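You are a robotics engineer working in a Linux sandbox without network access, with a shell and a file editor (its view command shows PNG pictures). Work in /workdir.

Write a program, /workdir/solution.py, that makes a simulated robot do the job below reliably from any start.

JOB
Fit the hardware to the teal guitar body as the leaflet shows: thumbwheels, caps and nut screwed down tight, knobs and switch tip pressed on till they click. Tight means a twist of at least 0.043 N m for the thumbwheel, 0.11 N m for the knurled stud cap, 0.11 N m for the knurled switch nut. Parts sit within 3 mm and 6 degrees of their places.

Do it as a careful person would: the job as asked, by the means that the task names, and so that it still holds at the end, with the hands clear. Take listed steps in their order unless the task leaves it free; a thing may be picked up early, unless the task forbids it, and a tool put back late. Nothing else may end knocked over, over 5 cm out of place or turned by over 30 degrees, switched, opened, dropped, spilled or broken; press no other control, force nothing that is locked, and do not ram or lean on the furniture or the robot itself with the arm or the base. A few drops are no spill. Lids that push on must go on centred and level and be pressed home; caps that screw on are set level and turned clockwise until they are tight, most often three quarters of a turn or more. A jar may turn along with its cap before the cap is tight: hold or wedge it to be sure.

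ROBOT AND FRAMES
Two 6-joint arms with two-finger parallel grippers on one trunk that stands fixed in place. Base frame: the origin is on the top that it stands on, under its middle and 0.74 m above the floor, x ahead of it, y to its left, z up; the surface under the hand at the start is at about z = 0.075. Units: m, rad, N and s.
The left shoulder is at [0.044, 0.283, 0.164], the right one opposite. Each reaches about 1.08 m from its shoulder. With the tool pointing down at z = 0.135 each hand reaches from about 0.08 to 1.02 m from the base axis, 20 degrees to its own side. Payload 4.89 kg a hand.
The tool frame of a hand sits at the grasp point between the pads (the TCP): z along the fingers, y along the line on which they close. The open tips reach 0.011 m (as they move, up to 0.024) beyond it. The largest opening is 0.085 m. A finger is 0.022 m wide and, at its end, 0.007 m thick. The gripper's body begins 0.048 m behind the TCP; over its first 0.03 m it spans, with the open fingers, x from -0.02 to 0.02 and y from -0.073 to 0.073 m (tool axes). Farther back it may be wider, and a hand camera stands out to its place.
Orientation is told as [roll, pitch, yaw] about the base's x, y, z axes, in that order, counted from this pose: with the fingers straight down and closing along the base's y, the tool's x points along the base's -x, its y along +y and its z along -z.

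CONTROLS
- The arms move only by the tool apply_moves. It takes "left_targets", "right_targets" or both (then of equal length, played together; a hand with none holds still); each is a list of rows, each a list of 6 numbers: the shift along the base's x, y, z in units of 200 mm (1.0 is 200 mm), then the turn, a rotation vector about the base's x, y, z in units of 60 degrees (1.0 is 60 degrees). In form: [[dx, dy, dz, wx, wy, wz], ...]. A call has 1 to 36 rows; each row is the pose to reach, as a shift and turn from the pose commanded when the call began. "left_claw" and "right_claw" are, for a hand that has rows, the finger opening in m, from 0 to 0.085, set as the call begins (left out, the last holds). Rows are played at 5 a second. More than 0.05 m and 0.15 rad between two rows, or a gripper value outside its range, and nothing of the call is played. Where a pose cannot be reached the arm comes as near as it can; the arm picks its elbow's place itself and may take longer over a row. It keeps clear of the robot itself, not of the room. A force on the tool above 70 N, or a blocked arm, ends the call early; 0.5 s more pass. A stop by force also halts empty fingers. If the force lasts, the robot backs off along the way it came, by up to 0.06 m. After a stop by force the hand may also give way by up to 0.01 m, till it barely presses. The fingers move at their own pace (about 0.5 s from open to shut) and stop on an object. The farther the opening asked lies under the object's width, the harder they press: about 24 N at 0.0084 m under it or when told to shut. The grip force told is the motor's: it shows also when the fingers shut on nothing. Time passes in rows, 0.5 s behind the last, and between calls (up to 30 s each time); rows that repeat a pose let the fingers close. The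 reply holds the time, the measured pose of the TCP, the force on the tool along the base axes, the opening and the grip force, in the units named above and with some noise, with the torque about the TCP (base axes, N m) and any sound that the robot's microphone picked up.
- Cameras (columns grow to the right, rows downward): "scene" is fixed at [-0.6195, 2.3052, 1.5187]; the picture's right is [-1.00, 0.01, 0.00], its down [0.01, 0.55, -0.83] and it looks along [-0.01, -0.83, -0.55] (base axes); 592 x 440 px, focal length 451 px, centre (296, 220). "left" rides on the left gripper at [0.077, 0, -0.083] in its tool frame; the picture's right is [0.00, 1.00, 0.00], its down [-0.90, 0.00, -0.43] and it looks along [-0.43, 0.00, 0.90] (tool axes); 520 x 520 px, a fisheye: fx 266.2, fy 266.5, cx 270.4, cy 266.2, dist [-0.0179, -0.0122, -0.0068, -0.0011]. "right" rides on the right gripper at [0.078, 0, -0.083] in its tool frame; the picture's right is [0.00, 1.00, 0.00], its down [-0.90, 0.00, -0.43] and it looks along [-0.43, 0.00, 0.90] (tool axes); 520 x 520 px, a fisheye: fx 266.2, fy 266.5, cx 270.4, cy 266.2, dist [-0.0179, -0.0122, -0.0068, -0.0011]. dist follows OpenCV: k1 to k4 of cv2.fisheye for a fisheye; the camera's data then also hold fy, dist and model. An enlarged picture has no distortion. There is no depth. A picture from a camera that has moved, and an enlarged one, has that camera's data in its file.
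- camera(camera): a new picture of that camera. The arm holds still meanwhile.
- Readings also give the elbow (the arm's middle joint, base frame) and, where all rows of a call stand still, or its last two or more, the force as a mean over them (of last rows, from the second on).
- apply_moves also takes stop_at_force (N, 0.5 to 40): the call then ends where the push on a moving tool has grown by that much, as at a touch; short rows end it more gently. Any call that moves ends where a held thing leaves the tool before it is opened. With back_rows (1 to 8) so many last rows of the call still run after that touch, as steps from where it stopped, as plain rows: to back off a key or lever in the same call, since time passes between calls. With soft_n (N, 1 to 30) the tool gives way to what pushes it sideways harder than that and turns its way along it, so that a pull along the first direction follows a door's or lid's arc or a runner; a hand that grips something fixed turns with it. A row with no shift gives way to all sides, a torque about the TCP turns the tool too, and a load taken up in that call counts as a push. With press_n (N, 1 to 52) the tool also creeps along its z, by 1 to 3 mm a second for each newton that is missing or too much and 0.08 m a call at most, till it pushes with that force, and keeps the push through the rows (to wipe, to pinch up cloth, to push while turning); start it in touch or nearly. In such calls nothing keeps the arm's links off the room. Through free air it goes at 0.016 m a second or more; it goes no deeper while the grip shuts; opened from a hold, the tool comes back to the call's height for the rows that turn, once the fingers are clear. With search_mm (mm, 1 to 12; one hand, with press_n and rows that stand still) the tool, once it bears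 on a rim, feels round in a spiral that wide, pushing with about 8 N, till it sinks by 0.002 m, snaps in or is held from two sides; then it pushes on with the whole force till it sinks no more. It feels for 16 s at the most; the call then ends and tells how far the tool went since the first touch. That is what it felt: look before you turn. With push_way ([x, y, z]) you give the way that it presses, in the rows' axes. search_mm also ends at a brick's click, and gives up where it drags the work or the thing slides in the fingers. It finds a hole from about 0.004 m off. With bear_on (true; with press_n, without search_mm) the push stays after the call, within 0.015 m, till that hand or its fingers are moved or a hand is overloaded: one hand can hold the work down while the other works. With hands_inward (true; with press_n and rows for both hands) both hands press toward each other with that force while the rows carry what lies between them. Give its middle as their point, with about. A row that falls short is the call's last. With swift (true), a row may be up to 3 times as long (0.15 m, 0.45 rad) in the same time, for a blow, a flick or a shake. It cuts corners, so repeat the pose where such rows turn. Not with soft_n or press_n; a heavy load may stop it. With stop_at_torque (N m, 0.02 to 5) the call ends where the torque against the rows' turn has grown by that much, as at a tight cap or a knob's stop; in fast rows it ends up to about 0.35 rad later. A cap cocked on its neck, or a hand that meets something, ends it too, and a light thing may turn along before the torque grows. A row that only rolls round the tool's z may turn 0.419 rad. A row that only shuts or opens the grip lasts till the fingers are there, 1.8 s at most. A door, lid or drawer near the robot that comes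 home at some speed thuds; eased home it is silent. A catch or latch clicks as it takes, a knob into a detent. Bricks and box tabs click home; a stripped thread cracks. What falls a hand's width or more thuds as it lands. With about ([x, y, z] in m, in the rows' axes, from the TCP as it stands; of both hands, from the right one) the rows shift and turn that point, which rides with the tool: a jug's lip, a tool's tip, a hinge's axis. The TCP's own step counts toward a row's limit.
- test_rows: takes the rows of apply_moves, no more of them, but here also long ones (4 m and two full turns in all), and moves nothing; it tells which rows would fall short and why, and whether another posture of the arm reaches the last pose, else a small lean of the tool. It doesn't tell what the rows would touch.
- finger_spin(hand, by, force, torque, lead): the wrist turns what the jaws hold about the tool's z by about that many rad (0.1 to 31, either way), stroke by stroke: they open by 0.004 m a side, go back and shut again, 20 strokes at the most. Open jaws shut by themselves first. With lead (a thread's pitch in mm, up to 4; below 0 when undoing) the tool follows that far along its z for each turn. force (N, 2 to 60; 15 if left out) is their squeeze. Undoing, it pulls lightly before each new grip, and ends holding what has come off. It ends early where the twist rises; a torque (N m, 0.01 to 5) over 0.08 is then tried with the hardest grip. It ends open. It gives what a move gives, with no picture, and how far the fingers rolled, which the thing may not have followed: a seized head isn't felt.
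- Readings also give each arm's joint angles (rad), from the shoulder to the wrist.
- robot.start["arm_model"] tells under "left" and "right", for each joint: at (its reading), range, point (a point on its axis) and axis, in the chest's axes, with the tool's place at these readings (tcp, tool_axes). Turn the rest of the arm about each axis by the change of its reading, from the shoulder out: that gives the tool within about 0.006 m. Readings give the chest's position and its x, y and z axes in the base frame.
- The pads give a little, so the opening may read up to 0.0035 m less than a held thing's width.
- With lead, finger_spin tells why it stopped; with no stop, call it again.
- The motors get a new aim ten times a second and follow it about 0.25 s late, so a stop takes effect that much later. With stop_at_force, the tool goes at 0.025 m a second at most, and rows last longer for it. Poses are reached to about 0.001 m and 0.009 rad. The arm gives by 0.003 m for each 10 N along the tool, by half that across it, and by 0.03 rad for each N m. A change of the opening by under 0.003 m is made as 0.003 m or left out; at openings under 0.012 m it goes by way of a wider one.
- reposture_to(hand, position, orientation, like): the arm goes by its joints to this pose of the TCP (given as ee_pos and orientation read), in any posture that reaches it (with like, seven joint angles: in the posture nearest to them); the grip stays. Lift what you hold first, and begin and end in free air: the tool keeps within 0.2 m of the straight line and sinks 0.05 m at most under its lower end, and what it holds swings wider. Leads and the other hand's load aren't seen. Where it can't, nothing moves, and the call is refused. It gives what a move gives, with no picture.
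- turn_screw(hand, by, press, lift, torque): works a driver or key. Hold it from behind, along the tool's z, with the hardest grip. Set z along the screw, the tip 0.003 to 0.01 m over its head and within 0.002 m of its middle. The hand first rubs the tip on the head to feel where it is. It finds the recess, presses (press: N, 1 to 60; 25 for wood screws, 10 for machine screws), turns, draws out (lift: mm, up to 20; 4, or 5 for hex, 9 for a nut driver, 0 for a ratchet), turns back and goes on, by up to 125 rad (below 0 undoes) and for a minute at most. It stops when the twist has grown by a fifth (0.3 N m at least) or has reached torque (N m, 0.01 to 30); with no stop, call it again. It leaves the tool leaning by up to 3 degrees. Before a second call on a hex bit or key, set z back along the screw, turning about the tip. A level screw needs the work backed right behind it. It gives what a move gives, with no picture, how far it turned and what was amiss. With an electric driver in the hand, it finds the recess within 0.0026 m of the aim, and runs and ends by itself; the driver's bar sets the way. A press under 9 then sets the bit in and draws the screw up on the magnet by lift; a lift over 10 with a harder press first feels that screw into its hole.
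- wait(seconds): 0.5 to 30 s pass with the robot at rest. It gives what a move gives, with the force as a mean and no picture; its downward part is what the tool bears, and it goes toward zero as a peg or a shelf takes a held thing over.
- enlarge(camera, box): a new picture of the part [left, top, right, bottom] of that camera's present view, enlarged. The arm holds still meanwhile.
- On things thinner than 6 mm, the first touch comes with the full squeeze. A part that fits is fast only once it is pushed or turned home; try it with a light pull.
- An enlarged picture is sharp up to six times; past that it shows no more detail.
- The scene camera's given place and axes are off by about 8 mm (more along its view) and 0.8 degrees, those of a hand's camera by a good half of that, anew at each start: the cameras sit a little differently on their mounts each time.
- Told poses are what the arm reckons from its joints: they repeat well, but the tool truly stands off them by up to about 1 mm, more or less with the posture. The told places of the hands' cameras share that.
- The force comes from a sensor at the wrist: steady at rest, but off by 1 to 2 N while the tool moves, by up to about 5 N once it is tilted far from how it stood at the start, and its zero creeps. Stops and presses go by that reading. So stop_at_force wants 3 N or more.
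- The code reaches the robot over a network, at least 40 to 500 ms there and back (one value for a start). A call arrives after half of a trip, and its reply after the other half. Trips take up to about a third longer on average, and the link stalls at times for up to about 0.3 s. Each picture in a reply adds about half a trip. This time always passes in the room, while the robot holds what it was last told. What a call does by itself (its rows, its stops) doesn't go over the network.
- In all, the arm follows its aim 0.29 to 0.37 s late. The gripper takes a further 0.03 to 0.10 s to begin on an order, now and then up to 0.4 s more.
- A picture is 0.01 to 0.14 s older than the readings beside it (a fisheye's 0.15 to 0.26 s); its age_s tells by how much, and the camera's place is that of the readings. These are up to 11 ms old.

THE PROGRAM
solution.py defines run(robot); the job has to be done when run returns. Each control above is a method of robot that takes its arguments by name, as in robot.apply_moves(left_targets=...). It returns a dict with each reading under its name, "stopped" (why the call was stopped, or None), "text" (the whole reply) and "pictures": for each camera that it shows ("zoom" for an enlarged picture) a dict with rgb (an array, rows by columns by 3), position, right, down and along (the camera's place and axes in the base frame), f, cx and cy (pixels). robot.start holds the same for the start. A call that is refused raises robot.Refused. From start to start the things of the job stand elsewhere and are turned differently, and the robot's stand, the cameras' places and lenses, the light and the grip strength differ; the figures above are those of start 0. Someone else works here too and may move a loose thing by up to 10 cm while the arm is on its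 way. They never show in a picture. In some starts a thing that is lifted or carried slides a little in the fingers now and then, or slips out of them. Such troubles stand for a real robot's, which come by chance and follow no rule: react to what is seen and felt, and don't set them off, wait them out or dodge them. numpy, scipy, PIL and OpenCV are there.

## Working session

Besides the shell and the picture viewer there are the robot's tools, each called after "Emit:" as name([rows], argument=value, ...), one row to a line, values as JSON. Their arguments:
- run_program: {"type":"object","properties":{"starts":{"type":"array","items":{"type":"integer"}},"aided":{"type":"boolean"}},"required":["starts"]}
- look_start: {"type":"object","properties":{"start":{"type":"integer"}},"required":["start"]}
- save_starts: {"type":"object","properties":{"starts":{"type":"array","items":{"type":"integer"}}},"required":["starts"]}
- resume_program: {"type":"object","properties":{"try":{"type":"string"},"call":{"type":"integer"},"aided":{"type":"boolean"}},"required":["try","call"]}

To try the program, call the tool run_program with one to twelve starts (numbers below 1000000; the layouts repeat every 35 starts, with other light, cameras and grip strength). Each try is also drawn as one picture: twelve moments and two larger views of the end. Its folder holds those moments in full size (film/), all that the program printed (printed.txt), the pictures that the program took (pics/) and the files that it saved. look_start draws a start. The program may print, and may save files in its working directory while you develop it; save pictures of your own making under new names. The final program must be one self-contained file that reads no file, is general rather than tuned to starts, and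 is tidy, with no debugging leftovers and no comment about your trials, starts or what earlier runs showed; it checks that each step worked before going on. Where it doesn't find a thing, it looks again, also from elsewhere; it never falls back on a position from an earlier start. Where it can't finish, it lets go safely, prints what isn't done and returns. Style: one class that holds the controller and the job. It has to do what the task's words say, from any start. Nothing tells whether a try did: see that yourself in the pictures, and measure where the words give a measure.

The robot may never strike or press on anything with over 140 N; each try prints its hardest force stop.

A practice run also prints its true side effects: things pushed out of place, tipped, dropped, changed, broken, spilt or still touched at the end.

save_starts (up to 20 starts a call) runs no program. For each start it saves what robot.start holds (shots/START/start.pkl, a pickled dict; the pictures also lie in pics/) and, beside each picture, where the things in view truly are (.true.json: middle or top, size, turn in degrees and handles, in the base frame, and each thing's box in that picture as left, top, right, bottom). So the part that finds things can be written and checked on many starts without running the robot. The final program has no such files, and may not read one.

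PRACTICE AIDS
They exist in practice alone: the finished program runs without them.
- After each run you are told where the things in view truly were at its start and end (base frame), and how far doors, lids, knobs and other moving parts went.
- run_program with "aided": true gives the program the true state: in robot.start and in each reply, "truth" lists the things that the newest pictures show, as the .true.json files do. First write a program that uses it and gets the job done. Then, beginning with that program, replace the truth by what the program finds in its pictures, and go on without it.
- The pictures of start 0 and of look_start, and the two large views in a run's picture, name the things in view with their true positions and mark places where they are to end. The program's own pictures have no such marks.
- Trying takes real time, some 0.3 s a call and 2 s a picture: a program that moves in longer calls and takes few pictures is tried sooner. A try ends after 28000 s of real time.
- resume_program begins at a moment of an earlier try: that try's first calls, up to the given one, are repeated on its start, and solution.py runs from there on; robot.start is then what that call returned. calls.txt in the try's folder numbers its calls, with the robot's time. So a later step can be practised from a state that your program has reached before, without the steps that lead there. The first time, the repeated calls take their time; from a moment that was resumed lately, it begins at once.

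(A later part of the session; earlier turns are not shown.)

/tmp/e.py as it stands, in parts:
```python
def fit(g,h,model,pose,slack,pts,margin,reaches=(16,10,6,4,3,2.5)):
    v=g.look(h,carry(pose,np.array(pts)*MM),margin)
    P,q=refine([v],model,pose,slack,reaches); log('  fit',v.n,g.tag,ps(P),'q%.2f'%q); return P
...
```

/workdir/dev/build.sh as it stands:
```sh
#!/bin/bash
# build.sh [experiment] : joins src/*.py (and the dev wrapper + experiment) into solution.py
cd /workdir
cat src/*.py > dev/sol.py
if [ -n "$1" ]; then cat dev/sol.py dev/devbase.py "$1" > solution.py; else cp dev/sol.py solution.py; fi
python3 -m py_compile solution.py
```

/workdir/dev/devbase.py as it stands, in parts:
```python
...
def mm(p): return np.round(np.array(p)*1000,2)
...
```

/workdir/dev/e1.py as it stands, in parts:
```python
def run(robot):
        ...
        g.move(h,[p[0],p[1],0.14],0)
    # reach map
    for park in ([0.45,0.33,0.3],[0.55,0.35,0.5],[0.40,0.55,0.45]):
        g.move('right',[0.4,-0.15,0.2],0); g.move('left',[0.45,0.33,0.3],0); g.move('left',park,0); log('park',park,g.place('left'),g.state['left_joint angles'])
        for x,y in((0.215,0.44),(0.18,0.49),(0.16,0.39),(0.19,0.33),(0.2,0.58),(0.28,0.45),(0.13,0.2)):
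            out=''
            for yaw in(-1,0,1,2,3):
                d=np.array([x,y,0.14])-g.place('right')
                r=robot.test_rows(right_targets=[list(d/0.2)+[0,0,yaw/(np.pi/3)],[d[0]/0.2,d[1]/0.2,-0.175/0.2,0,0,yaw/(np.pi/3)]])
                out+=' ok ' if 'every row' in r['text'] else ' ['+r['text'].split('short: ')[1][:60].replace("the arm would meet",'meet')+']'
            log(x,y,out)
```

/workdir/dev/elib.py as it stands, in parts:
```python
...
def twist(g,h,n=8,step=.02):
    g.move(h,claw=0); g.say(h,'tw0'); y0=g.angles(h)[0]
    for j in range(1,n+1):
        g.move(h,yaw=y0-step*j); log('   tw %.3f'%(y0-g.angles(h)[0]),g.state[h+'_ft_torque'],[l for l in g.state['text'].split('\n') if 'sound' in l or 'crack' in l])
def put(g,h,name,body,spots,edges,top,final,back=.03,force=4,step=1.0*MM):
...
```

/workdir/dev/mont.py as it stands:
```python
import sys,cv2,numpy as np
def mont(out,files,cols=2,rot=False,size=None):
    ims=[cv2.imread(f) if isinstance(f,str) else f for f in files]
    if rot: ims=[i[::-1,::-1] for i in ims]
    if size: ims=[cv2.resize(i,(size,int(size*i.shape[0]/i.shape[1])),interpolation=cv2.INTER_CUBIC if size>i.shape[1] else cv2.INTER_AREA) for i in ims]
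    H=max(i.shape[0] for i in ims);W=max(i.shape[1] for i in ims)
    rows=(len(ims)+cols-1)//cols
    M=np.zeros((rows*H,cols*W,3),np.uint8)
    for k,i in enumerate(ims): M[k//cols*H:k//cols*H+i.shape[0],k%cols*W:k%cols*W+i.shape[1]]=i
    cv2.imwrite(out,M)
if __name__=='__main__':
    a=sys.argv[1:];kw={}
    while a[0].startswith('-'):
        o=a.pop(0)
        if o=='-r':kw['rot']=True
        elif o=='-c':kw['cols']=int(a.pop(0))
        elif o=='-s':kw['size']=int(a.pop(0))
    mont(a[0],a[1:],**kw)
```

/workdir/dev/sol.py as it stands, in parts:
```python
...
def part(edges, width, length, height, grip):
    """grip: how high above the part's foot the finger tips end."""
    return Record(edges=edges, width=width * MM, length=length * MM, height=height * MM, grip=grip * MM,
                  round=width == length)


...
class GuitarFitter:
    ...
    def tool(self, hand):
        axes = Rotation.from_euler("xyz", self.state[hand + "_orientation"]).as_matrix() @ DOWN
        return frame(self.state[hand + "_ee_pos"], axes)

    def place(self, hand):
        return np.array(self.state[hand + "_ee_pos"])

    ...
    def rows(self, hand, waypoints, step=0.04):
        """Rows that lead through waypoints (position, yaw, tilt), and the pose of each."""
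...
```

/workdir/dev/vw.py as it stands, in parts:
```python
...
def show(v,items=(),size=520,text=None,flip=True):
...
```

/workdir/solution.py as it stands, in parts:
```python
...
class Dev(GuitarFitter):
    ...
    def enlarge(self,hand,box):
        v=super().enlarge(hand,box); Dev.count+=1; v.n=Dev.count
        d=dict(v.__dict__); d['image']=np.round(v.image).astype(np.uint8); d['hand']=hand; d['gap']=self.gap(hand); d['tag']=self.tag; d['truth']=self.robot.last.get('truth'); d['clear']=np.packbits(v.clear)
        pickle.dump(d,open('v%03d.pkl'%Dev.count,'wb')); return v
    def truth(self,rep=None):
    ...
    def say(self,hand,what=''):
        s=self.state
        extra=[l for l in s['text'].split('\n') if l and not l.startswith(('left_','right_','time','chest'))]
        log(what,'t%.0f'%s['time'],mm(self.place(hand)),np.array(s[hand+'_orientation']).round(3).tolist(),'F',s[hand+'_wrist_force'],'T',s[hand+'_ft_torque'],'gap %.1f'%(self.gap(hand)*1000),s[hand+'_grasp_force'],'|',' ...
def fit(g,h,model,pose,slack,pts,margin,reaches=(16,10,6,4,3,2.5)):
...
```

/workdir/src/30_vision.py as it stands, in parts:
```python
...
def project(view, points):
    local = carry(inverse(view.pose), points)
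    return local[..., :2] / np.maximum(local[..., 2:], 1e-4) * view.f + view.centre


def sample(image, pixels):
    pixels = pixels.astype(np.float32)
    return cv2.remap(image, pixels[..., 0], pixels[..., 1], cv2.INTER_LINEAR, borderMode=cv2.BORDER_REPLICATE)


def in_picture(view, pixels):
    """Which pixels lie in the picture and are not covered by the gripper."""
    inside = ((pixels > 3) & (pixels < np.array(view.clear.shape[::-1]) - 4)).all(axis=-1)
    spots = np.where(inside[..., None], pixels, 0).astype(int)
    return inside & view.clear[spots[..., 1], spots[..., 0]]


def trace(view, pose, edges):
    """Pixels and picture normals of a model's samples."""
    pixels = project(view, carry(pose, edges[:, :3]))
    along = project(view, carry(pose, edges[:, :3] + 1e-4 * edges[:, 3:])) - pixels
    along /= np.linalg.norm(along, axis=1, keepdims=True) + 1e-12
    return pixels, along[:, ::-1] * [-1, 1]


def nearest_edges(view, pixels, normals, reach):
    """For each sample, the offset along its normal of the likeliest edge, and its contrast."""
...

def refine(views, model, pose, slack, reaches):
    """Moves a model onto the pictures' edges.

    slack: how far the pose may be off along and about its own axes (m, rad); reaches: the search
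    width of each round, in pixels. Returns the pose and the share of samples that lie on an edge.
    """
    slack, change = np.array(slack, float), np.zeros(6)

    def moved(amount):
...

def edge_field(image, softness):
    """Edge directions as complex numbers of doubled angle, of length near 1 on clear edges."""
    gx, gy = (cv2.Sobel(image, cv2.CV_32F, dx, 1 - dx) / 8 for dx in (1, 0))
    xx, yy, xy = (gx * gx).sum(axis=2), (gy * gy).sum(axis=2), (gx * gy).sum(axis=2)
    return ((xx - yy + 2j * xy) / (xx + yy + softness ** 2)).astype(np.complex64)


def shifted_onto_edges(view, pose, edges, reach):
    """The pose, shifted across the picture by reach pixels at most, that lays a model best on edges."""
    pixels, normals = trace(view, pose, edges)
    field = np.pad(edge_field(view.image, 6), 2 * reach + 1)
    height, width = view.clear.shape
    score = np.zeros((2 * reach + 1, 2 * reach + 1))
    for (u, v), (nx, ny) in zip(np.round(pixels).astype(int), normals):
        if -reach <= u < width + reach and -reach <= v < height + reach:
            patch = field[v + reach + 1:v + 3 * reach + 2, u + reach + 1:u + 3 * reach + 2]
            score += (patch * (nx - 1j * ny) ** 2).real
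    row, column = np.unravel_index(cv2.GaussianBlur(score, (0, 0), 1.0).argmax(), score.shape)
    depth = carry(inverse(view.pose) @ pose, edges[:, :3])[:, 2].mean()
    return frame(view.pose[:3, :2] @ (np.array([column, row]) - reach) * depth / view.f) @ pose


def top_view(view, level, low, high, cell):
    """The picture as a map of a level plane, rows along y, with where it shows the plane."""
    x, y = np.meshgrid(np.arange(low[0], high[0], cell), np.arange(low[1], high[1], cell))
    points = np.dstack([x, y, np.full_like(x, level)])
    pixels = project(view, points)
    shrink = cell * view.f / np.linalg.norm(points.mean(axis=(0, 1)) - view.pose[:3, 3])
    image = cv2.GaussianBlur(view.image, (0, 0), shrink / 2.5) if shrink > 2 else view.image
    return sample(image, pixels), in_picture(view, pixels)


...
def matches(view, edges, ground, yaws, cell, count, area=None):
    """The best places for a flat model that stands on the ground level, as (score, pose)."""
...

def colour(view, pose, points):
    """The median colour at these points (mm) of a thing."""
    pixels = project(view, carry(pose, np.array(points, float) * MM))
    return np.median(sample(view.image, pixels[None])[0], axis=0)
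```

View /workdir/pics/m.png

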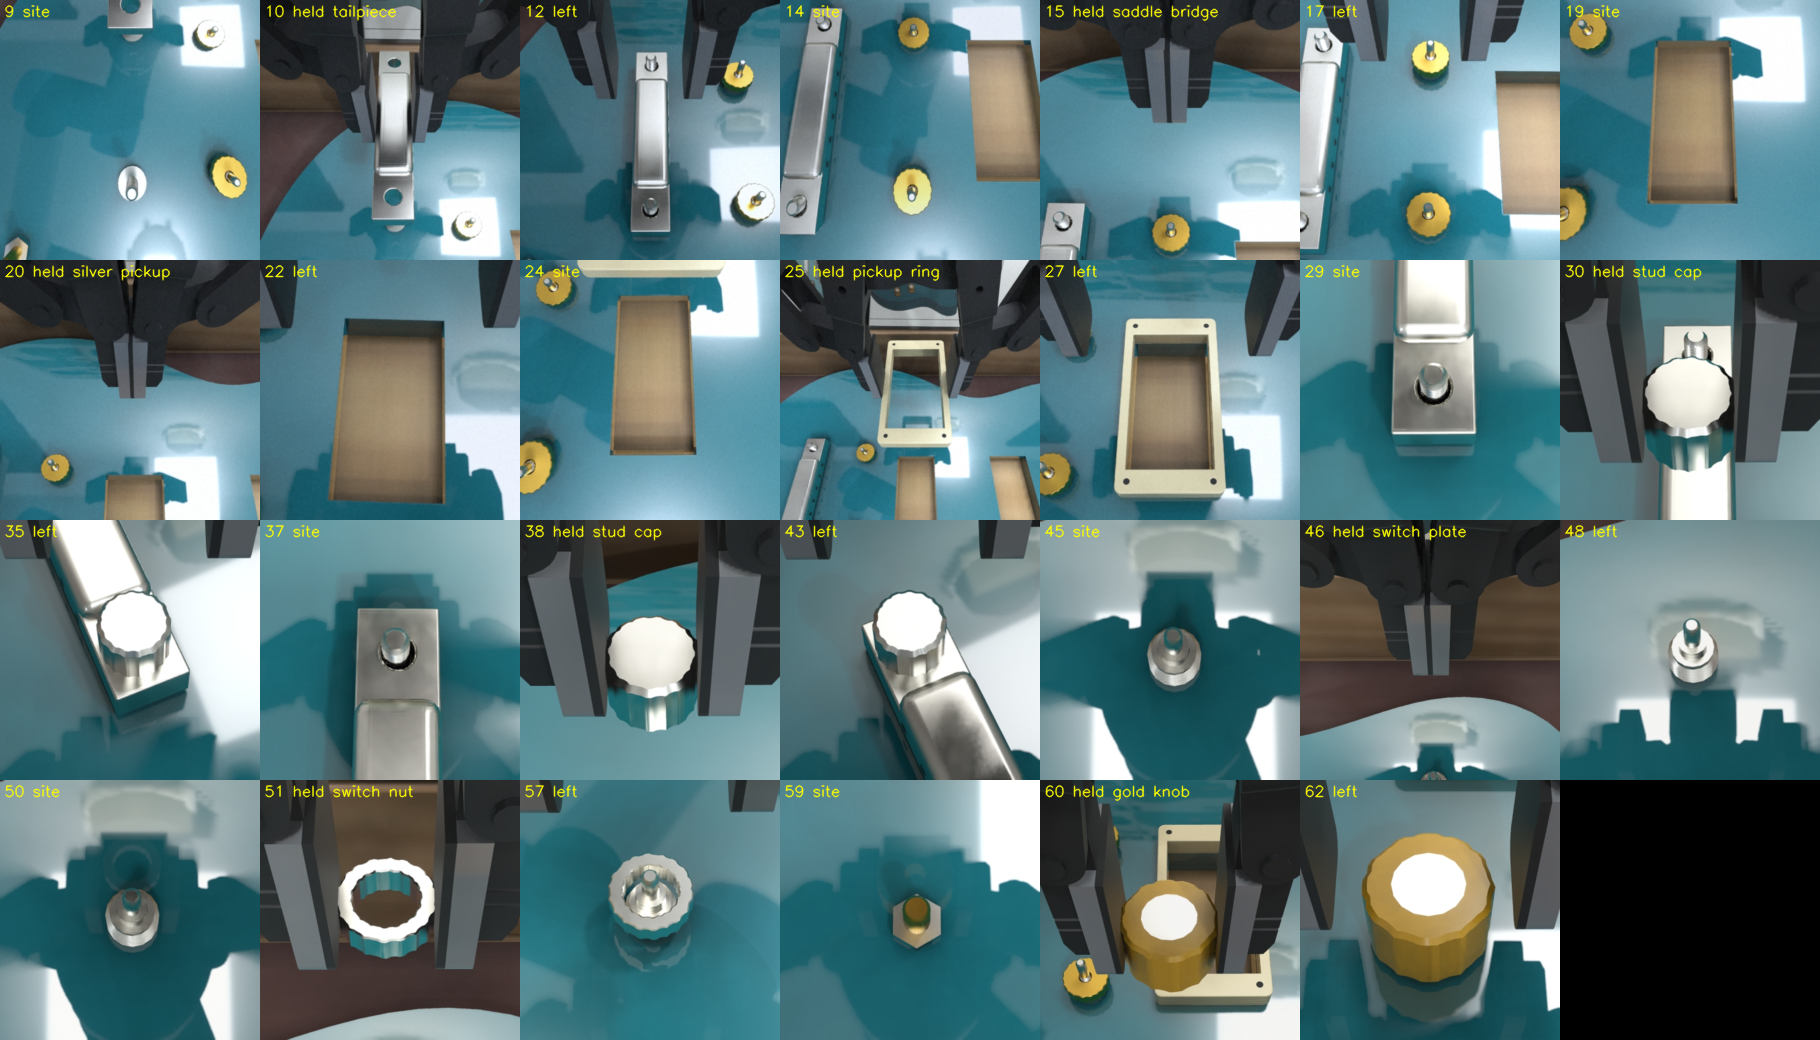

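```bash
cd /workdir; cp -r src src_old; cat > src/10_geometry.py <<'E'
"""Fits the hardware to the teal guitar body, in the order of the leaflet.

Everything is located by matching edge models to enlarged pictures of the hand cameras, whose
mounts are first calibrated on the finger pads. Each part is fetched, measured in the hand, set on
its place, made fast and checked before the next one is begun.
"""
from collections import Counter
from functools import lru_cache
from types import SimpleNamespace as Record

import cv2
import numpy as np
from scipy import fft
from scipy.spatial.transform import Rotation

MM = 0.001
HANDS = ("left", "right")
OTHER = {"left": "right", "right": "left"}
SIDE = {"left": 1.0, "right": -1.0}
DOWN = np.diag([-1.0, 1.0, -1.0])
UP = np.array([0.0, 0.0, 1.0])
RAISE = np.array([0.0, 0.0, 1.0, 0.0, 0.0])
FULL_OPEN = 0.085
PAD_WIDTH = 0.022


# ---------------------------------------------------------------------------------- geometry
# A pose is a 4 x 4 matrix. A stance is the TCP's x, y and z, the tool's yaw, and its tilt about the
# closing line, which is positive with the camera on the upper side.

def frame(position=(0, 0, 0), axes=np.eye(3)):
    pose = np.eye(4)
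    pose[:3, :3], pose[:3, 3] = axes, position
    return pose


def turn(x=0.0, y=0.0, z=0.0):
    return Rotation.from_rotvec([x, y, z]).as_matrix()


def flat(x, y, z, yaw=0.0):
    return frame((x, y, z), turn(z=yaw))


def tool_axes(yaw, tilt):
    return turn(z=yaw) @ turn(y=tilt) @ DOWN


def pose_of(stance):
    return frame(stance[:3], tool_axes(*stance[3:]))


def forward(yaw):
    """The level direction from the fingers to the camera's side."""
    return np.array([-np.cos(yaw), -np.sin(yaw), 0.0])


def between(start, end, step):
    """Stances from start on to end, step metres and a small turn apart at most."""
    way = end - start
    count = max(1, int(np.ceil(max(np.linalg.norm(way[:3]) / step, np.hypot(*way[3:]) / 0.13))))
    return [start + way * (k + 1) / count for k in range(count)]


def inverse(pose):
    return frame(-pose[:3, :3].T @ pose[:3, 3], pose[:3, :3].T)


def carry(pose, points):
    return np.asarray(points, float) @ pose[:3, :3].T + pose[:3, 3]


def heading(pose):
    return np.arctan2(pose[1, 0], pose[0, 0])


def wrap(angle, period=2 * np.pi):
    return (angle + period / 2) % period - period / 2


def spot(pose):
    """Where a pose stands, as the complex number x + iy."""
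    return complex(pose[0, 3], pose[1, 3])


def box(xs, ys, zs):
    return np.array([(x, y, z) for x in xs for y in ys for z in zs], float)


def prism(points):
    """The upright prism that encloses points: its corners as complex numbers, and its top."""
    return cv2.convexHull(points[:, :2].astype(np.float32))[:, 0] @ [1, 1j], points[:, 2].max()


def outside(corners, spots):
    """How far spots lie outside a polygon."""
    start = corners - np.asarray(spots)[..., None] + 1e-9
    end = np.roll(start, -1, axis=-1)
    side = end - start
    share = np.clip(-(start * side.conj()).real / abs(side) ** 2, 0, 1)
    return np.where(abs(np.angle(end / start).sum(axis=-1)) > 1, 0, abs(start + share * side).min(axis=-1))


def clearance(prisms, balls, enough=0.03):
    """The room between the prisms and each set of balls (x, y, z, radius), counted up to enough."""
    spots, heights, radii = balls[..., 0] + 1j * balls[..., 1], balls[..., 2], balls[..., 3]
    room = np.full(spots.shape, enough)
    for corners, top in prisms:
        middle = corners.mean()
        near = (heights - radii < top + enough) & (abs(spots - middle) < abs(corners - middle).max() + radii + enough)
        distance = np.hypot(outside(corners, spots[near]), np.maximum(heights[near] - top, 0))
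        room[near] = np.minimum(room[near], distance - radii[near])
    return room.min(axis=-1)


def tip_reach(gap):
    """How far the finger tips stand beyond the TCP at this opening."""
    return float(np.interp(gap, [0, 0.018, 0.03, 0.04, 0.05, 0.06, 0.072, 0.0852],
                           [0.0243, 0.0242, 0.0234, 0.0224, 0.0209, 0.0188, 0.0155, 0.0108]))


def gripper_blocks(gap):
    """Blocks that enclose the pads, fingers, knuckles, links and palm: their corners in the tool frame."""
    half, tip = gap / 2 / MM, tip_reach(gap) / MM
    spans = [(11, half, half + 7, tip - 38, tip), (8, half + 6, half + 13, tip - 30, tip - 16),
             (10, half, half + 20, tip - 44, tip - 30), (15, half, half + 31, tip - 58, tip - 43),
             (20, 10, half / 2 + 46, tip - 78, tip - 58), (20, 0, 70, -95, tip - 78), (38, 0, 38, -95, -78)]
    return [box((-wide, wide), (side * inner, side * outer), (root, end)) * MM
            for wide, inner, outer, root, end in spans for side in (-1, 1)]


@lru_cache
def gripper_points(gap):
    """Points along the edges of the gripper's blocks and of its camera, in the tool frame."""
    points = []
    for block in gripper_blocks(gap) + [box((40, 108), (-25, 25), (-115, -72)) * MM]:
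        low, high = block.min(axis=0), block.max(axis=0)
        grid = box(*(np.linspace(a, b, int((b - a) / 0.014) + 2) for a, b in zip(low, high)))
        points.append(grid[((grid == low) | (grid == high)).sum(axis=1) >= 2])
    return np.vstack(points)


# ------------------------------------------------------------------------------- edge models
# An edge model is an array with one row for each sample: its place and direction. Lengths are given
# in mm. A model that depends on the point of view is a function of the eye's place in its frame.

def line(start, end, count):
    start, end = np.array(start, float) * MM, np.array(end, float) * MM
    share = (np.arange(count)[:, None] + 0.5) / count
    along = (end - start) / np.linalg.norm(end - start)
    return np.hstack([start + share * (end - start), np.tile(along, (count, 1))])


def arc(x, y, z, radius, count, first=0.0, last=2 * np.pi):
    angle = first + (np.arange(count) + 0.5) / count * (last - first)
    c, s, zero = np.cos(angle), np.sin(angle), np.zeros(count)
    places = np.column_stack([x + radius * c, y + radius * s, z + zero]) * MM
    return np.column_stack([places, -s, c, zero])


def polygon(corners, z, spacing, trim=0.0):
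    edges = []
    for a, b in zip(np.array(corners, float), np.roll(corners, -1, axis=0)):
        length = np.linalg.norm(b - a)
        cut = (b - a) * trim / length
        edges.append(line((*(a + cut), z), (*(b - cut), z), max(2, round(length / spacing))))
    return np.vstack(edges)


def rectangle(x, y, z, width, length, spacing, trim=1.5):
    corners = [(x + a * width / 2, y + b * length / 2) for a, b in ((-1, -1), (1, -1), (1, 1), (-1, 1))]
    return polygon(corners, z, spacing, trim)


def flanks(radius, low, high, eye, count):
    """The two outlines of an upright cylinder."""
    sides = np.arctan2(eye[1], eye[0]) + np.array([-0.5, 0.5]) * np.pi
    feet = [(radius * np.cos(side), radius * np.sin(side)) for side in sides]
    return np.vstack([line((*foot, low), (*foot, high), count) for foot in feet])


def near_rim(z, radius, eye, count, half=1.4):
    middle = np.arctan2(eye[1], eye[0])
    return arc(0, 0, z, radius, count, middle - half, middle + half)


def lathed(*profile):
    """The model of a convex turned shape, from the heights and radii of its rims."""
    rims = [(profile[0][0], 0), *profile, (profile[-1][0], 0)]

    def model(eye):
        away, above, middle = np.hypot(*eye[:2]) / MM, eye[2] / MM, np.arctan2(eye[1], eye[0])
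        facing = [np.arccos(np.clip(((zb - za) * ra - (ra - rb) * (above - za)) / ((zb - za) * away + 1e-9), -1, 1))
                  for (za, ra), (zb, rb) in zip(rims, rims[1:])]
        edges = [near_rim(z, radius, eye, int(1.5 * half * radius) + 2, half)
                 for (z, radius), half in zip(profile, np.maximum(facing[:-1], facing[1:])) if half > 0.3]
        for (za, ra), (zb, rb), half in zip(profile, profile[1:], facing[1:]):
            for side in (middle - half, middle + half) if 0 < half < np.pi else ():
                c, s = np.cos(side), np.sin(side)
                edges.append(line((ra * c, ra * s, za), (rb * c, rb * s, zb), int(np.hypot(zb - za, rb - ra)) + 1))
        return np.vstack(edges)
    return model


def circles(z, *radii):
    edges = np.vstack([arc(0, 0, z, radius, int(12 + 3 * radius)) for radius in radii])
    return lambda eye: edges


def placed(model, *poses):
    """The model made of copies of a model at these poses."""
    def copy(pose, eye):
        edges = model(carry(inverse(pose), eye))
        return np.hstack([carry(pose, edges[:, :3]), edges[:, 3:] @ pose[:3, :3].T])
    return lambda eye: np.vstack([copy(pose, eye) for pose in poses])


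def joined(*models):
    return lambda eye: np.vstack([model(eye) for model in models])


def at(x, y, z=0):
    return frame(np.array([x, y, z]) * MM)


def finger_edges(side):
    """Edges of one fully opened finger's pad, in the tool frame."""
    face, rubber, back = (side * (42.7 + depth) for depth in (0.0, 1.59, 6.63))
    root, tip = -26.8, 10.76
    return np.vstack([
        line((11, rubber, root + 2), (11, rubber, tip - 8), 16),
        line((11, back, root + 2), (11, back, tip - 8), 16),
        line((-11, face, root + 2), (-11, face, tip - 8), 16),
        line((-9, face, root), (9, face, root), 10),
        line((-4, face, tip), (4, face, tip), 10),
        line((-9.95, face, 8.89), (-9.13, face, 9.71), 4),
        line((11, rubber + side / 2, root), (11, back - side / 2, root), 6),
        line((10.09, face + side / 2, 8.71), (10.09, back - side / 2, 8.71), 8)])
E
cat > src/20_parts.py <<'E'


# ------------------------------------------------------------------------------------- parts
# A shape is a part in one way of resting. Its frame lies on the ground under its middle, y along
# its length. A lying part has its top toward y.

def pickup_edges(eye):
    return np.vstack([arc(x, y, 25.3, 2.5, 10) for x in (-9, 9) for y in range(-25, 26, 10)])


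def ring_edges(eye):
    return np.vstack([rectangle(0, 0, 8, 46, 90, 3.5, 4), rectangle(0, 0, 8, 37.6, 69.6, 3.5)]
                     + [arc(x, y, 8, 1.3, 6) for x in (-18, 18) for y in (-40, 40)])


def bridge_edges(eye):
    return np.vstack([rectangle(0, 0, 8.3, 12.5, 88, 2, 1)] + [arc(0, y, 8.3, 2.7, 18) for y in (-37, 37)])


def tailpiece_edges(eye):
    return np.vstack([line((x, y * 34, 10.2), (x, y * 50, 10.2), 10) for x in (-8.8, 8.8) for y in (-1, 1)]
                     + [line((-8, y, 10.2), (8, y, 10.2), 10) for y in (-51, 51)]
                     + [arc(0, y, 10.2, 3.8, 20) for y in (-41, 41)])


def cylinder(radius, height):
    rim = arc(0, 0, 0, radius, 12)[:, :3]
    return np.vstack([rim, rim + UP * height * MM])


def shape(name, edges, width, length, height, grip, least, rest="upright"):
    """grip: how high above the ground the finger tips end; least: the score that a match needs."""
    is_round = width == length and rest != "lying"
    hull = cylinder(width / 2, height) if is_round else box((-1, 1), (-1, 1), (0, 2)) * (width, length, height) * MM / 2
    yaws = [0.0] if is_round else np.radians(np.arange(0, 360, 10) if rest == "lying" else np.arange(0, 180, 4))
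    return Record(name=name, rest=rest, edges=edges, width=width * MM, length=length * MM, height=height * MM,
                  grip=grip * MM, least=least, round=is_round, hull=hull, yaws=yaws)


def toppled(name, outline, width, height, least):
    """The shapes of a turned part that lies on its side or stands on its head."""
    lying = frame((0, -height / 2 * MM, width / 2 * MM), turn(x=-np.pi / 2))
    flipped = frame((0, 0, height * MM), turn(x=np.pi))
    return [shape(name, placed(outline, lying), width, height, width, 0.7, least, "lying"),
            shape(name, placed(outline, flipped), width, width, height, 0.7, least, "flipped")]


TIP_OUTLINE = lathed((0, 5), (12.9, 5), (15, 3))
SHAPES = {(each.name, each.rest): each for each in [
    shape("thumbwheel", circles(5.2, 8.7, 2.6), 18, 18, 5, -1, 0.7),
    shape("tailpiece", tailpiece_edges, 17.6, 102, 15, 3, 0.45),
    shape("saddle bridge", bridge_edges, 12.5, 88, 13, 1.5, 0.5),
    shape("stud cap", circles(12, 7), 16, 16, 12, 3, 0.65),
    shape("silver pickup", pickup_edges, 36, 68, 25, 16, 0.45),
    shape("black pickup", pickup_edges, 36, 68, 25, 16, 0.45),
    shape("pickup ring", ring_edges, 46, 90, 8, 2, 0.55),
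    shape("switch plate", circles(2, 17, 6.6), 34, 34, 2, -3, 0.6),
    shape("switch nut", circles(6, 9.2, 6.3), 19, 19, 6, -1, 0.7),
    shape("switch tip", TIP_OUTLINE, 10, 10, 15, 4, 0.5),
    shape("gold knob", circles(16.2, 11.5, 7), 25, 25, 16, 4, 0.52),
    shape("black knob", circles(16.2, 11.5, 7), 25, 25, 16, 4, 0.52),
    *toppled("switch tip", TIP_OUTLINE, 10, 15, 0.4)]}

BOARD_TOP, PEG_SEAT, PEG_TOP = 0.005, 0.0174, 0.021
PEGS = box((-0.03, 0.03), (-0.03, 0.03), (0,))
SHELF_TOP, KIT_TOP = 0.075, 0.15


# -------------------------------------------------------------------------------------- body
# The body's frame lies on its top face, in the middle of the bridge cavity, x toward the neck.

BODY_TOP = 0.042
BODY_OUTLINE = np.array([
    (-199, -15), (-185, 60), (-150, 110), (-110, 141), (-60, 154), (-10, 140), (30, 118), (72, 106), (120, 116),
    (165, 128), (205, 118), (229, 82), (222, 52), (212, 27), (128, 27), (128, -28), (205, -29), (165, -35),
    (152, -52), (165, -72), (175, -95), (160, -115), (130, -121), (90, -111), (50, -104), (10, -118), (-30, -143),
    (-80, -154), (-130, -140), (-170, -100), (-192, -55)])
POSTS = [(-50, -37), (-50, 37)]
STUDS = [(-100, -41), (-100, 41)]
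CAVITIES = [(0, 0), (94, 0)]
SHAFTS = [(-14, -90), (-62, -118), (-110, -96), (-156, -68)]
SWITCH = (156.2, 82.1)


def post_edges(eye):
    return np.vstack([arc(0, 0, 4.2, 5.5, 24), flanks(1.9, 8, 18, eye, 8), arc(0, 0, 20.2, 1.15, 8)])


def wheel_on_post_edges(eye):
    return np.vstack([arc(0, 0, 9.4, 8.7, 32), flanks(1.9, 12, 19, eye, 6), arc(0, 0, 20.2, 1.15, 8)])


def stud_end_edges(eye):
    return np.vstack([flanks(3, 14, 19, eye, 6), arc(0, 0, 20.4, 2, 14)])


def stud_edges(eye):
    return np.vstack([arc(0, 0, 2.3, 7.5, 28), stud_end_edges(eye)])


def tailpiece_end_edges(eye):
    return np.vstack([arc(0, 0, 12.5, 3.8, 20)] + [line((x, -7, 12.5), (x, 7, 12.5), 10) for x in (-8.8, 8.8)])


def shaft_edges(eye):
    corners = [(6.05 * np.cos(a), 6.05 * np.sin(a)) for a in np.arange(6) * np.pi / 3]
    return np.vstack([polygon(corners, 3.1, 1.5, 0.5), flanks(3, 7, 13, eye, 4), arc(0, 0, 14.2, 2.3, 14)])


def lever_edges(eye):
    return np.vstack([near_rim(8.5, 5, eye, 24, 2.3), flanks(1.95, 14, 20, eye, 6), arc(0, 0, 21.8, 1.26, 10)])


def switch_edges(eye):
    return np.vstack([near_rim(0, 6, eye, 14), flanks(6, 1, 7, eye, 4), lever_edges(eye)])


def cavity_edges(eye):
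    return rectangle(0, 0, 0, 37.3, 69.3, 3)


def copies(model, places):
    return placed(model, *(at(*place) for place in places))


BODY_EDGES = joined(copies(post_edges, POSTS), copies(stud_edges, STUDS), copies(shaft_edges, SHAFTS),
                    copies(cavity_edges, CAVITIES), copies(switch_edges, [SWITCH]))


def step(name, place, marks, top, rest, final=None, floor=0, pitch=0, twist=0):
    """One part to fit.

    marks: the models by which its site is found, coarse to fine. Heights over the body's face, in mm:
    top, of what the part goes over; rest, of its foot when set on; final, of its foot when screwed or
    pressed home; floor, of what the finger tips must stay above. twist: in N m, for a thread.
    """
    return Record(name=name, shape=SHAPES[name, "upright"], site=at(*place), marks=marks, top=top * MM,
                  rest=rest * MM, final=(rest if final is None else final) * MM, floor=floor * MM,
                  pitch=pitch * MM, twist=twist, on=False, done=False)


def leaflet():
    """The steps of the job, in their order."""
    return [
        *(step("thumbwheel", post, [post_edges], 20.2, 9, 4.2, pitch=0.8, twist=0.085) for post in POSTS),
        step("tailpiece", (-100, 0), [copies(stud_edges, [(0, -41), (0, 41)])], 20.4, 2.3),
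        step("saddle bridge", (-50, 0), [copies(wheel_on_post_edges, [(0, -37), (0, 37)])], 20.2, 9.2),
        *(step("stud cap", stud, [joined(tailpiece_end_edges, stud_end_edges), stud_end_edges], 20.4, 17.5, 12.4,
               floor=17.3, pitch=1.25, twist=0.17) for stud in STUDS),
        step("silver pickup", CAVITIES[0], [cavity_edges], 0, -12),
        step("black pickup", CAVITIES[1], [cavity_edges], 0, -12),
        *(step("pickup ring", cavity, [placed(pickup_edges, at(0, 0, -12))], 13.3, 0) for cavity in CAVITIES),
        step("switch plate", SWITCH, [switch_edges], 21.8, 0),
        step("switch nut", SWITCH, [lever_edges], 21.8, 7.5, 2, floor=2, pitch=1, twist=0.17),
        step("switch tip", SWITCH, [joined(circles(8, 9.2), lever_edges), lever_edges], 21.8, 14, 11, floor=8),
        *(step("gold knob", shaft, [shaft_edges], 14.2, 4.8, 3) for shaft in SHAFTS[:2]),
        *(step("black knob", shaft, [shaft_edges], 14.2, 4.8, 3) for shaft in SHAFTS[2:])]
E
python3 - <<'E'
s=open('/workdir/src/30_vision.py').read()
a=s.index('def refine('); b=s.index('def edge_field(')
s=s[:a]+'''def magnification(view, pose):
    """Pixels to the metre at a pose."""
    return view.f / carry(inverse(view.pose), pose[:3, 3])[2]


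def refine(views, model, pose, slack, reaches=(1.5, 1.0, 0.7, 0.5, 0.45)):
    """Moves a model onto the pictures' edges.

    slack: how far the pose may be off along (mm) and about (rad) its own axes; reaches: the search
    width of each round, in mm. Returns the pose and the share of samples that lie on an edge.
    """
    slack, change = np.array(slack, float), np.zeros(6)

    def moved(amount):
        return pose @ frame(amount[:3] * slack[:3] * MM, turn(*amount[3:] * slack[3:]))

    for reach in reaches:
        now, found = moved(change), []
        for view in views:
            edges = model(carry(inverse(now), view.pose[:3, 3]))
            pixels, normals = trace(view, now, edges)
            seen = in_picture(view, pixels)
            if seen.sum() < 4:
                continue
            edges, pixels, normals = edges[seen], pixels[seen], normals[seen]
            per_mm = MM * magnification(view, now @ frame(edges[:, :3].mean(axis=0)))
            width = max(2.0, reach * per_mm)
            offsets, contrast = nearest_edges(view, pixels, normals, width)
            shifts = [project(view, carry(moved(change + 1e-3 * axis), edges[:, :3])) - pixels for axis in np.eye(6)]
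            found.append(np.column_stack([np.einsum("kni,ni->nk", shifts, normals) * 1e3, offsets, contrast,
                                          np.tile([max(0.8, width / 3), max(1.0, 0.25 * per_mm)], (len(edges), 1))]))
        if not found:
            return pose, 0.0
        rows, (offsets, contrast, scale, tolerance) = np.vstack(found)[:, :6], np.vstack(found)[:, 6:].T
        trust = np.where(contrast > 3, contrast / (contrast + 8), 0)
        shift = np.zeros(6)
        for power in (1, 1, 1, 2, 2, 2):
            weight = trust / (1 + ((offsets - rows @ shift) / scale) ** 2) ** power / scale ** 2
            shift = np.linalg.solve(rows.T @ (rows * weight[:, None]) + np.eye(6), rows.T @ (weight * offsets) - change)
        change += shift
        hits = (np.abs(offsets - rows @ shift) < tolerance) & (contrast > 3)
    return moved(change), float(hits.mean())


def best_fit(views, model, poses, *options):
    """Refines each of the poses and returns the one that fits best, with its share."""
    return max((refine(views, model, pose, *options) for pose in poses), key=lambda fit: fit[1])


'''+s[b:]
a=s.index('def shifted_onto_edges('); b=s.index('def top_view(')
s=s[:a]+'''def shifted_onto_edges(view, model, pose, reach):
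    """The pose, shifted across the picture by about reach metres at most, that lays a model best on edges."""
    edges = model(carry(inverse(pose), view.pose[:3, 3]))
    scale = magnification(view, pose @ frame(edges[:, :3].mean(axis=0)))
    reach = int(reach * scale) + 1
    pixels, normals = trace(view, pose, edges)
    field = np.pad(edge_field(view.image, 6) * view.clear, 2 * reach + 1)
    height, width = view.clear.shape
    score = np.zeros((2 * reach + 1, 2 * reach + 1))
    for (u, v), (nx, ny) in zip(np.round(pixels).astype(int), normals):
        if -reach <= u < width + reach and -reach <= v < height + reach:
            patch = field[v + reach + 1:v + 3 * reach + 2, u + reach + 1:u + 3 * reach + 2]
            score += (patch * (nx - 1j * ny) ** 2).real
    row, column = np.unravel_index(cv2.GaussianBlur(score, (0, 0), 1.0).argmax(), score.shape)
    return frame(view.pose[:3, :2] @ (np.array([column, row]) - reach) / scale) @ pose


def slid_onto_edges(view, model, pose, reach):
    """As shifted_onto_edges, but the pose keeps its height."""
    shifted = shifted_onto_edges(view, model, pose, reach)
    ray = shifted[:3, 3] - view.pose[:3, 3]
    return frame(ray * (pose[2, 3] - shifted[2, 3]) / ray[2]) @ shifted


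'''+s[b:]
a=s.index('def colour(')
s=s[:a]+'''def colour(view, pose, points):
    """The median red, green and blue at these points of a thing."""
    return np.median(sample(view.image, project(view, carry(pose, points))[None])[0], axis=0)


def has_its_colour(view, shape, pose):
    """Whether a match has the colours that tell its part from others of a like outline."""
    if shape.name in ("silver pickup", "black pickup"):
        poles = colour(view, pose, box((-9, 9), range(-25, 26, 10), (25.3,)) * MM)
        cover = colour(view, pose, box((0,), range(-25, 26, 5), (25,)) * MM)
        return (poles[2] > cover[2]) == (shape.name == "black pickup")
    if shape.name in ("gold knob", "black knob"):
        eye = carry(inverse(pose), view.pose[:3, 3])
        patches = arc(0, 0, 16, 9.5, 24), near_rim(9, 12.2, eye, 12, 0.9)
        warmth = max(colour(view, pose, patch[:, :3]) @ (1, 0, -1) for patch in patches)
        return (warmth > 50) == (shape.name == "gold knob")
    if shape.name == "switch tip":
        red, _, blue = colour(view, pose, box((-2, 0, 2), (-2, 0, 2), (0.8 * shape.height / MM,)) * MM)
        return red - blue > max(70, 0.42 * red)
    return True


def candidates(view, shape, ground, area=None, count=4):
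    """The things of this shape that seem to stand on a level, best first."""
    cell = (0.5 if area else 0.7 if shape.length < 0.04 else 1.0) * MM
    return [Record(shape=shape, pose=pose, score=score)
            for score, pose in matches(view, shape.edges(UP), ground, shape.yaws, cell, count, area)
            if score > shape.least and has_its_colour(view, shape, pose)]


def distinct(things, wanted):
    """The likeliest of these things that do not overlap, as many of each name as are wanted."""
    chosen, wanted = [], Counter(wanted)
    for thing in sorted(things, key=lambda t: (-min(int(t.shape.length / 0.02), 2), t.shape.least - t.score)):
        taken = (prism(carry(other.pose, other.shape.hull))[0] for other in chosen)
        if wanted[thing.shape.name] > 0 and all(outside(each, spot(thing.pose)) > 0.4 * thing.shape.width
                                                for each in taken):
            chosen.append(thing)
            wanted[thing.shape.name] -= 1
    return chosen


def shelf_front(views, beyond):
    """The x of the long straight edges, on the bench and at the shelf's top, that lie beyond the body."""
    profile = 0
    for view in views:
        for level in (0, SHELF_TOP):
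            image, shown = top_view(view, level, (beyond, -0.5), (beyond + 0.3, 0.7), MM)
            profile = profile + (edge_field(image, 5).real * cv2.erode(shown.astype(np.uint8), None)).sum(axis=0)
    return beyond + cv2.GaussianBlur(profile[None], (0, 0), 1.5).argmax() * MM


def kit_corner(views, shelf, right_of):
    """The near left corner of the bluish mat under the amplifier kit, or None where there is none."""
    low, cell, total, count = np.array([0.17, right_of - 0.5]), 4 * MM, 0, 0
    for view in views:
        image, shown = top_view(view, 0, low, (shelf, right_of), cell)
        total, count = total + shown * (image[..., 2] + 1) / (image[..., 0] + 1), count + shown
    blueness = total / np.maximum(count, 1)
    blue = (blueness > 1.4 * np.percentile(blueness[count > 0], 25)).astype(np.uint8)
    _, _, blobs, _ = cv2.connectedComponentsWithStats(cv2.morphologyEx(blue, cv2.MORPH_OPEN, np.ones((2, 2))))
    blobs = [blob for blob in blobs[1:] if blob[cv2.CC_STAT_WIDTH] * cell > 0.1]
    if not blobs:
        return None
    return low + cell * np.array([min(blob[0] for blob in blobs), max(blob[1] + blob[3] for blob in blobs) - 1])
'''
open('/workdir/src/30_vision.py','w').write(s)
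E
```

```text
(no output)
```

```bash
cd /workdir; cat dev/e4.py 2>/dev/null | head -30; grep -h "snap\|heard\|rolled" runs/011_start0/log.txt | cut -c100-520 | tail -8; head -5 runs/011_start0/calls.txt | cut -c1-200
```

```text
def run(robot):
    t0=time.time(); g=Dev(robot)
    for h in HANDS:
        q=g.calibrate(h); d=inverse(g.told_mount[h])@g.mount[h]; log(h,q,d[:3,3]*1000,Rotation.from_matrix(d[:3,:3]).as_rotvec()*1000)
    pickle.dump(robot.start.get('truth'),open('truth.pkl','wb'))
    g.tag='survey'
    g.move('right',[0.44,-0.38,0.29],0)
    for h,ys in (('left',(0.14,0.39,0.64)),('right',(-0.36,-0.11))):
        for i,y in enumerate(ys):
            for tilt in ((0,.445) if i%2==0 else (.445,0)):
                g.move(h,[0.43 if tilt else 0.46,y,0.29],0,tilt); g.say(h)
                x0,x1=(0.07,0.42) if tilt else (0.34,0.68)
                g.look(h,[(x0,y,0),(x1,y,0)],.005)
    log('wall',t0,time.time())
24.8 0.0 | fingers rolled: 12.566 strokes: 6
24.8 0.1 | fingers rolled: 12.566 strokes: 6
24.8 0.0 | fingers rolled: 0.122 strokes: 2 stopped: the twist at the wrist rose to the torque asked for
 20.6 | fingers rolled: 2.269 strokes: 2 stopped: the grip shut on nothing
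 gap 12.7 0.0 | fingers rolled: 12.566 strokes: 5
p 12.7 0.1 | fingers rolled: 12.566 strokes: 5
gap 12.7 0.1 | fingers rolled: 12.566 strokes: 5
gap 24.1 23.7 | right joints allow a turn about the tool's z of: [2.269, -3.84] heard: snap
1 0.1 s enlarge
2 0.6 s enlarge
3 0.9 s enlarge
4 1.3 s enlarge
5 1.7 s enlarge
```

```bash
cd /workdir; cat > src/50_control.py <<'E'


# ------------------------------------------------------------------------------------- robot

STATIONS = {"left": (0.64, 0.39, 0.14), "right": (-0.36, -0.11)}
TILTS = (0.0, 0.15, 0.3, 0.45, 0.6, -0.15, -0.3)
TUMBLE_TILT = 1.05
TUMBLES_INTO = {"flipped": "lying", "lying": "upright"}
RELEASE = 0.007
TRIES = 12


class Trouble(Exception):
    """A step did not go as it should."""


class GuitarFitter:
    """The robot's controller and the job."""

    def __init__(self, robot):
        self.robot = robot
        self.state = robot.start
        self.lens = {hand: robot.start["pictures"][hand] for hand in HANDS}
        self.base = {hand: complex(*robot.start["arm_model"][hand]["point"][0][:2]) for hand in HANDS}
        self.aim = {hand: self.tool(hand) for hand in HANDS}
        self.mount = {hand: self.told_mount(hand) for hand in HANDS}
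        self.body = self.shelf = self.kit = self.board = self.load = self.working = None
        self.loose, self.mistaken = [], []
        self.steps = leaflet()
        self.setbacks, self.clicked = 0, False
        self.chance = np.random.default_rng(0)

    # ------------------------------------------------------------------------------ readings

    def tool(self, hand):
        axes = Rotation.from_euler("xyz", self.state[hand + "_orientation"]).as_matrix() @ DOWN
        return frame(self.state[hand + "_ee_pos"], axes)

    def height(self, hand):
        return self.state[hand + "_ee_pos"][2]

    def gap(self, hand):
        return self.state[hand + "_finger_gap"]

    def stance(self, hand):
        """The commanded stance, its yaw counted on through half turns as the wrist counts it."""
        aim, joints = self.aim[hand], self.state[hand + "_joint angles"]
        yaw, rough = np.arctan2(-aim[0, 1], aim[1, 1]), SIDE[hand] * (joints[6] - joints[0])
        return np.r_[aim[:3, 3], rough + wrap(yaw - rough), np.arctan2(aim[:3, 2] @ forward(yaw), -aim[2, 2])]

    def told_mount(self, hand):
        lens = self.lens[hand]
        axes = Rotation.from_matrix(np.column_stack([lens["right"], lens["down"], lens["along"]]))
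        return inverse(self.tool(hand)) @ frame(lens["position"], axes.as_matrix())

    # -------------------------------------------------------------------------------- motion

    def rows(self, hand, stances):
        """Stances as the rows of a call: shifts and turns from the commanded pose."""
        origin, rows, last = self.aim[hand], [], np.zeros(3)
        for stance in stances:
            short = Rotation.from_matrix(tool_axes(*stance[3:]) @ origin[:3, :3].T).as_rotvec()
            long = short * (1 - 2 * np.pi / (np.linalg.norm(short) + 1e-9))
            last = short if np.linalg.norm(short - last) < np.linalg.norm(long - last) else long
            rows.append(np.r_[(stance[:3] - origin[:3, 3]) / 0.2, last / (np.pi / 3)].tolist())
        return rows

    def play(self, hand, stances, claw=None, **options):
        """One call of rows. Keeps track of the commanded pose, of clicks and of the load."""
        if claw is not None:
            options[hand + "_claw"] = float(np.clip(claw, 0, FULL_OPEN))
        self.state = self.robot.apply_moves(**{hand + "_targets": self.rows(hand, stances)}, **options)
        self.clicked |= any(line.startswith("heard") and ("snap" in line or "click" in line)
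                            for line in self.state["text"].split("\n"))
        aim, tool = pose_of(stances[-1]), self.tool(hand)
        if "stop_at_force" in options and self.state["stopped"]:
            aim[2, 3] = tool[2, 3]
        astray = np.linalg.norm(tool[:3, 3] - aim[:3, 3]) > 4 * MM or np.abs(tool - aim)[:3, :3].max() > 0.05
        self.aim[hand] = tool if astray or "press_n" in options else aim
        if self.load and self.load.hand == hand and self.gap(hand) < self.load.gap - 3 * MM:
            self.lose_load()

    def follow(self, hand, waypoints, claw=None, step=0.04):
        """Moves through free air along straight lines."""
        corners = [self.stance(hand), *waypoints]
        stances = [each for start, end in zip(corners, corners[1:]) if np.abs(end - start).max() > 1e-4
                   for each in between(start, end, step)] + corners[-1:] * 2
        for first in range(0, len(stances), 22):
            chunk = stances[first:first + 22]
            self.play(hand, chunk + chunk[-1:], claw if first == 0 else None)
            if self.state["stopped"] or np.linalg.norm(self.tool(hand)[:3, 3] - chunk[-1][:3]) > 6 * MM:
                raise Trouble(f"the {hand} arm did not get where it was sent")

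    def grip(self, hand, claw):
        self.follow(hand, [], claw)

    def feel(self, hand, goal, force, step=MM):
        """Moves straight up or down to a stance, or until the push has grown by force."""
        start = self.stance(hand)
        stances = between(start, goal, max(step, abs(goal[2] - start[2]) / 32))
        self.play(hand, stances + stances[-1:] * 2, stop_at_force=force)

    def rise(self, hand, by):
        self.follow(hand, [self.stance(hand) + RAISE * by], step=0.012)

    def spin(self, hand, turns, step):
        """Turns what is between the fingers along its thread. Tells whether it came to be tight."""
        self.state = self.robot.finger_spin(hand=hand, by=float(2 * np.pi * turns), torque=step.twist,
                                            lead=float(np.sign(turns) * step.pitch / MM))
        self.aim[hand] = self.tool(hand)
        return "rose to the torque asked for" in self.state["text"]

    # ------------------------------------------------------------------------------ planning

    def obstacles(self, but=None):
        """Everything known to stand on the bench, as prisms, but for one thing or step."""
        solids = [cylinder(65, 230) + (base.real, base.imag, 0) for base in self.base.values()]
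        if self.body is None:
            return [prism(solid) for solid in solids]
        solids.append(box((self.shelf, 2), (-2, 2), (SHELF_TOP,)))
        solids += [box((self.shelf + 0.01 + depth, 2), (-2, 2), (SHELF_TOP + 1.4 * (depth + 0.025),))
                   for depth in np.arange(0, 0.2, 0.025)]
        if self.kit is not None:
            solids.append(box((self.kit[0] + 0.015, 2), (-2, self.kit[1] - 0.015), (KIT_TOP,)))
        if self.board is not None:
            solids.append(carry(self.board, BOARD))
            solids += [cylinder(6, PEG_TOP / MM) + peg for peg in carry(self.board, PEGS)
                       if but not in self.loose or abs(spot(but.pose) - complex(*peg[:2])) > 0.01]
        solids += [carry(self.body @ at(*place), cylinder(4, 22)) for place in POSTS + STUDS + SHAFTS + [SWITCH]]
        solids += [carry(self.site(step, step.final), step.shape.hull) for step in self.steps
                   if step.on and step is not but]
        solids += [carry(thing.pose, thing.shape.hull) for thing in self.loose if thing is not but]
        return [prism(solid) for solid in solids] + [(self.outline(5 * MM), BODY_TOP)]

    def site(self, step, foot=0.0):
        return self.body @ step.site @ frame(UP * foot)

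    def outline(self, margin=0.0):
        corners = BODY_OUTLINE @ [MM, 1j * MM]
        along = np.roll(corners, -1) - np.roll(corners, 1)
        return spot(self.body) + np.exp(1j * heading(self.body)) * (corners + 1j * margin * along / abs(along))

    def easy_yaw(self, hand, where):
        """The heading of the arm's plane with its wrist over a spot: the yaw that leaves the wrist unturned."""
        way = where - self.base[hand]
        return np.angle(way) + SIDE[hand] * np.arcsin(0.133 / max(abs(way), 0.14))

    def balls(self, hand, stance, gap, loaded):
        """The hand and wrist in a stance, with the load if asked, as points with radii."""
        pose = pose_of(stance)
        points = gripper_points(round(gap, 3))
        if loaded and self.load and self.load.hand == hand:
            hull = carry(self.load.held, self.load.shape.hull)
            points = np.vstack([points, hull, *((hull + np.roll(hull, k, axis=0)) / 2 for k in (1, 2))])
        joints = carry(pose, [(0, 0, -0.12), (0, 0, -0.18), (0, 0, -0.242)])
        across = np.cross(forward(self.easy_yaw(hand, complex(*joints[-1, :2]))), UP)
        inward = np.cross(across, pose[:3, 2])
        knee = joints[-1] + 0.1 * inward / np.linalg.norm(inward)
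        joints = np.vstack([joints, knee, knee + SIDE[hand] * 0.127 * across])
        return np.block([[carry(pose, points) + 2 * MM * UP, np.zeros((len(points), 1))],
                         [joints, np.array([[0.04], [0.042], [0.05], [0.05], [0.055]])]])

    def room(self, hand, stances, gap, prisms, loaded=False):
        """For each stance, the room between the hand and the obstacles, and between the wrist and the bench."""
        balls = np.array([self.balls(hand, stance, gap, loaded) for stance in stances])
        return np.minimum(clearance(prisms, balls), (balls[:, -5:, 2] - balls[:, -5:, 3]).min(axis=1))

    def strain(self, hand, stance):
        """How awkward a stance is for the arm."""
        wrist = complex(*carry(pose_of(stance), (0, 0, -0.242))[:2])
        twist, reach = abs(stance[3] - self.easy_yaw(hand, wrist)), abs(wrist - self.base[hand])
        return 0.1 * twist + 10 * max(twist - 2.85, 0) + 8 * max(0.22 - reach, 0) + 8 * max(reach - 0.8, 0)

    def in_reach(self, hand, stances):
        corners = [self.stance(hand), *stances]
        rows = [start + (end - start) * (k + 1) / count for start, end in zip(corners, corners[1:])
                for count in [int(np.abs(end - start)[3:].max()) + 1] for k in range(count)]
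        try:
            answer = self.robot.test_rows(**{hand + "_targets": self.rows(hand, rows)})
        except self.robot.Refused:
            return False
        return "every row is in reach" in answer["text"]

    def ways(self, hand, goal, prisms):
        """Clear ways to a stance: the direct one, then one that turns the hand over the open bench."""
        start = self.stance(hand)
        if np.abs(goal - start)[:2].max() < 6 * MM and np.abs(goal - start)[3:].max() < 0.1:
            yield [np.r_[goal[:2], max(goal[2], start[2]), goal[3:]], goal]
            return
        far = 0.45 if self.shelf is None else self.shelf - 0.17
        right = -1 if self.kit is None else self.kit[1] + 0.14
        detour = [np.r_[min(max(end[0], 0.33), far), max(end[1], right), end[2:]] for end in (start, goal)]
        for stops in ([start, goal], [start, *detour, goal]):
            for level in (0.115, 0.15, 0.2, 0.26):
                legs = [np.r_[stop[:2], max(stop[2], level), stop[3:]] for stop in stops]
                path = legs[:1] + [each for a, b in zip(legs, legs[1:]) for each in between(a, b, 0.015)]
                room = self.room(hand, path, self.gap(hand), prisms, loaded=True)
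                if room.min() >= max(min(0.012, room[0], room[-1]), 4 * MM):
                    yield legs + [goal]
                    break

    def go(self, hand, options, but=None):
        """Goes to the first stance of the best option whose stances are all clear and in reach.

        An option has stances, the gap of the fingers in them, and a cost. Returns it, or None.
        After setbacks the choice is varied, so that things are seen and taken in another way.
        """
        if self.working not in (hand, None):
            self.park(self.working)
        prisms, ranked = self.obstacles(but), []
        for option in options:
            strain = max(self.strain(hand, stance) for stance in option.stances)
            room = self.room(hand, option.stances, option.gap, prisms).min() if strain < 1.2 else 0
            if room > 2.5 * MM:
                whim = 0.08 * min(self.setbacks, 4) * self.chance.random()
                ranked.append((option.cost + strain - 35 * min(room, 0.01) + whim, option))
        for _, option in sorted(ranked, key=lambda entry: entry[0])[:50]:
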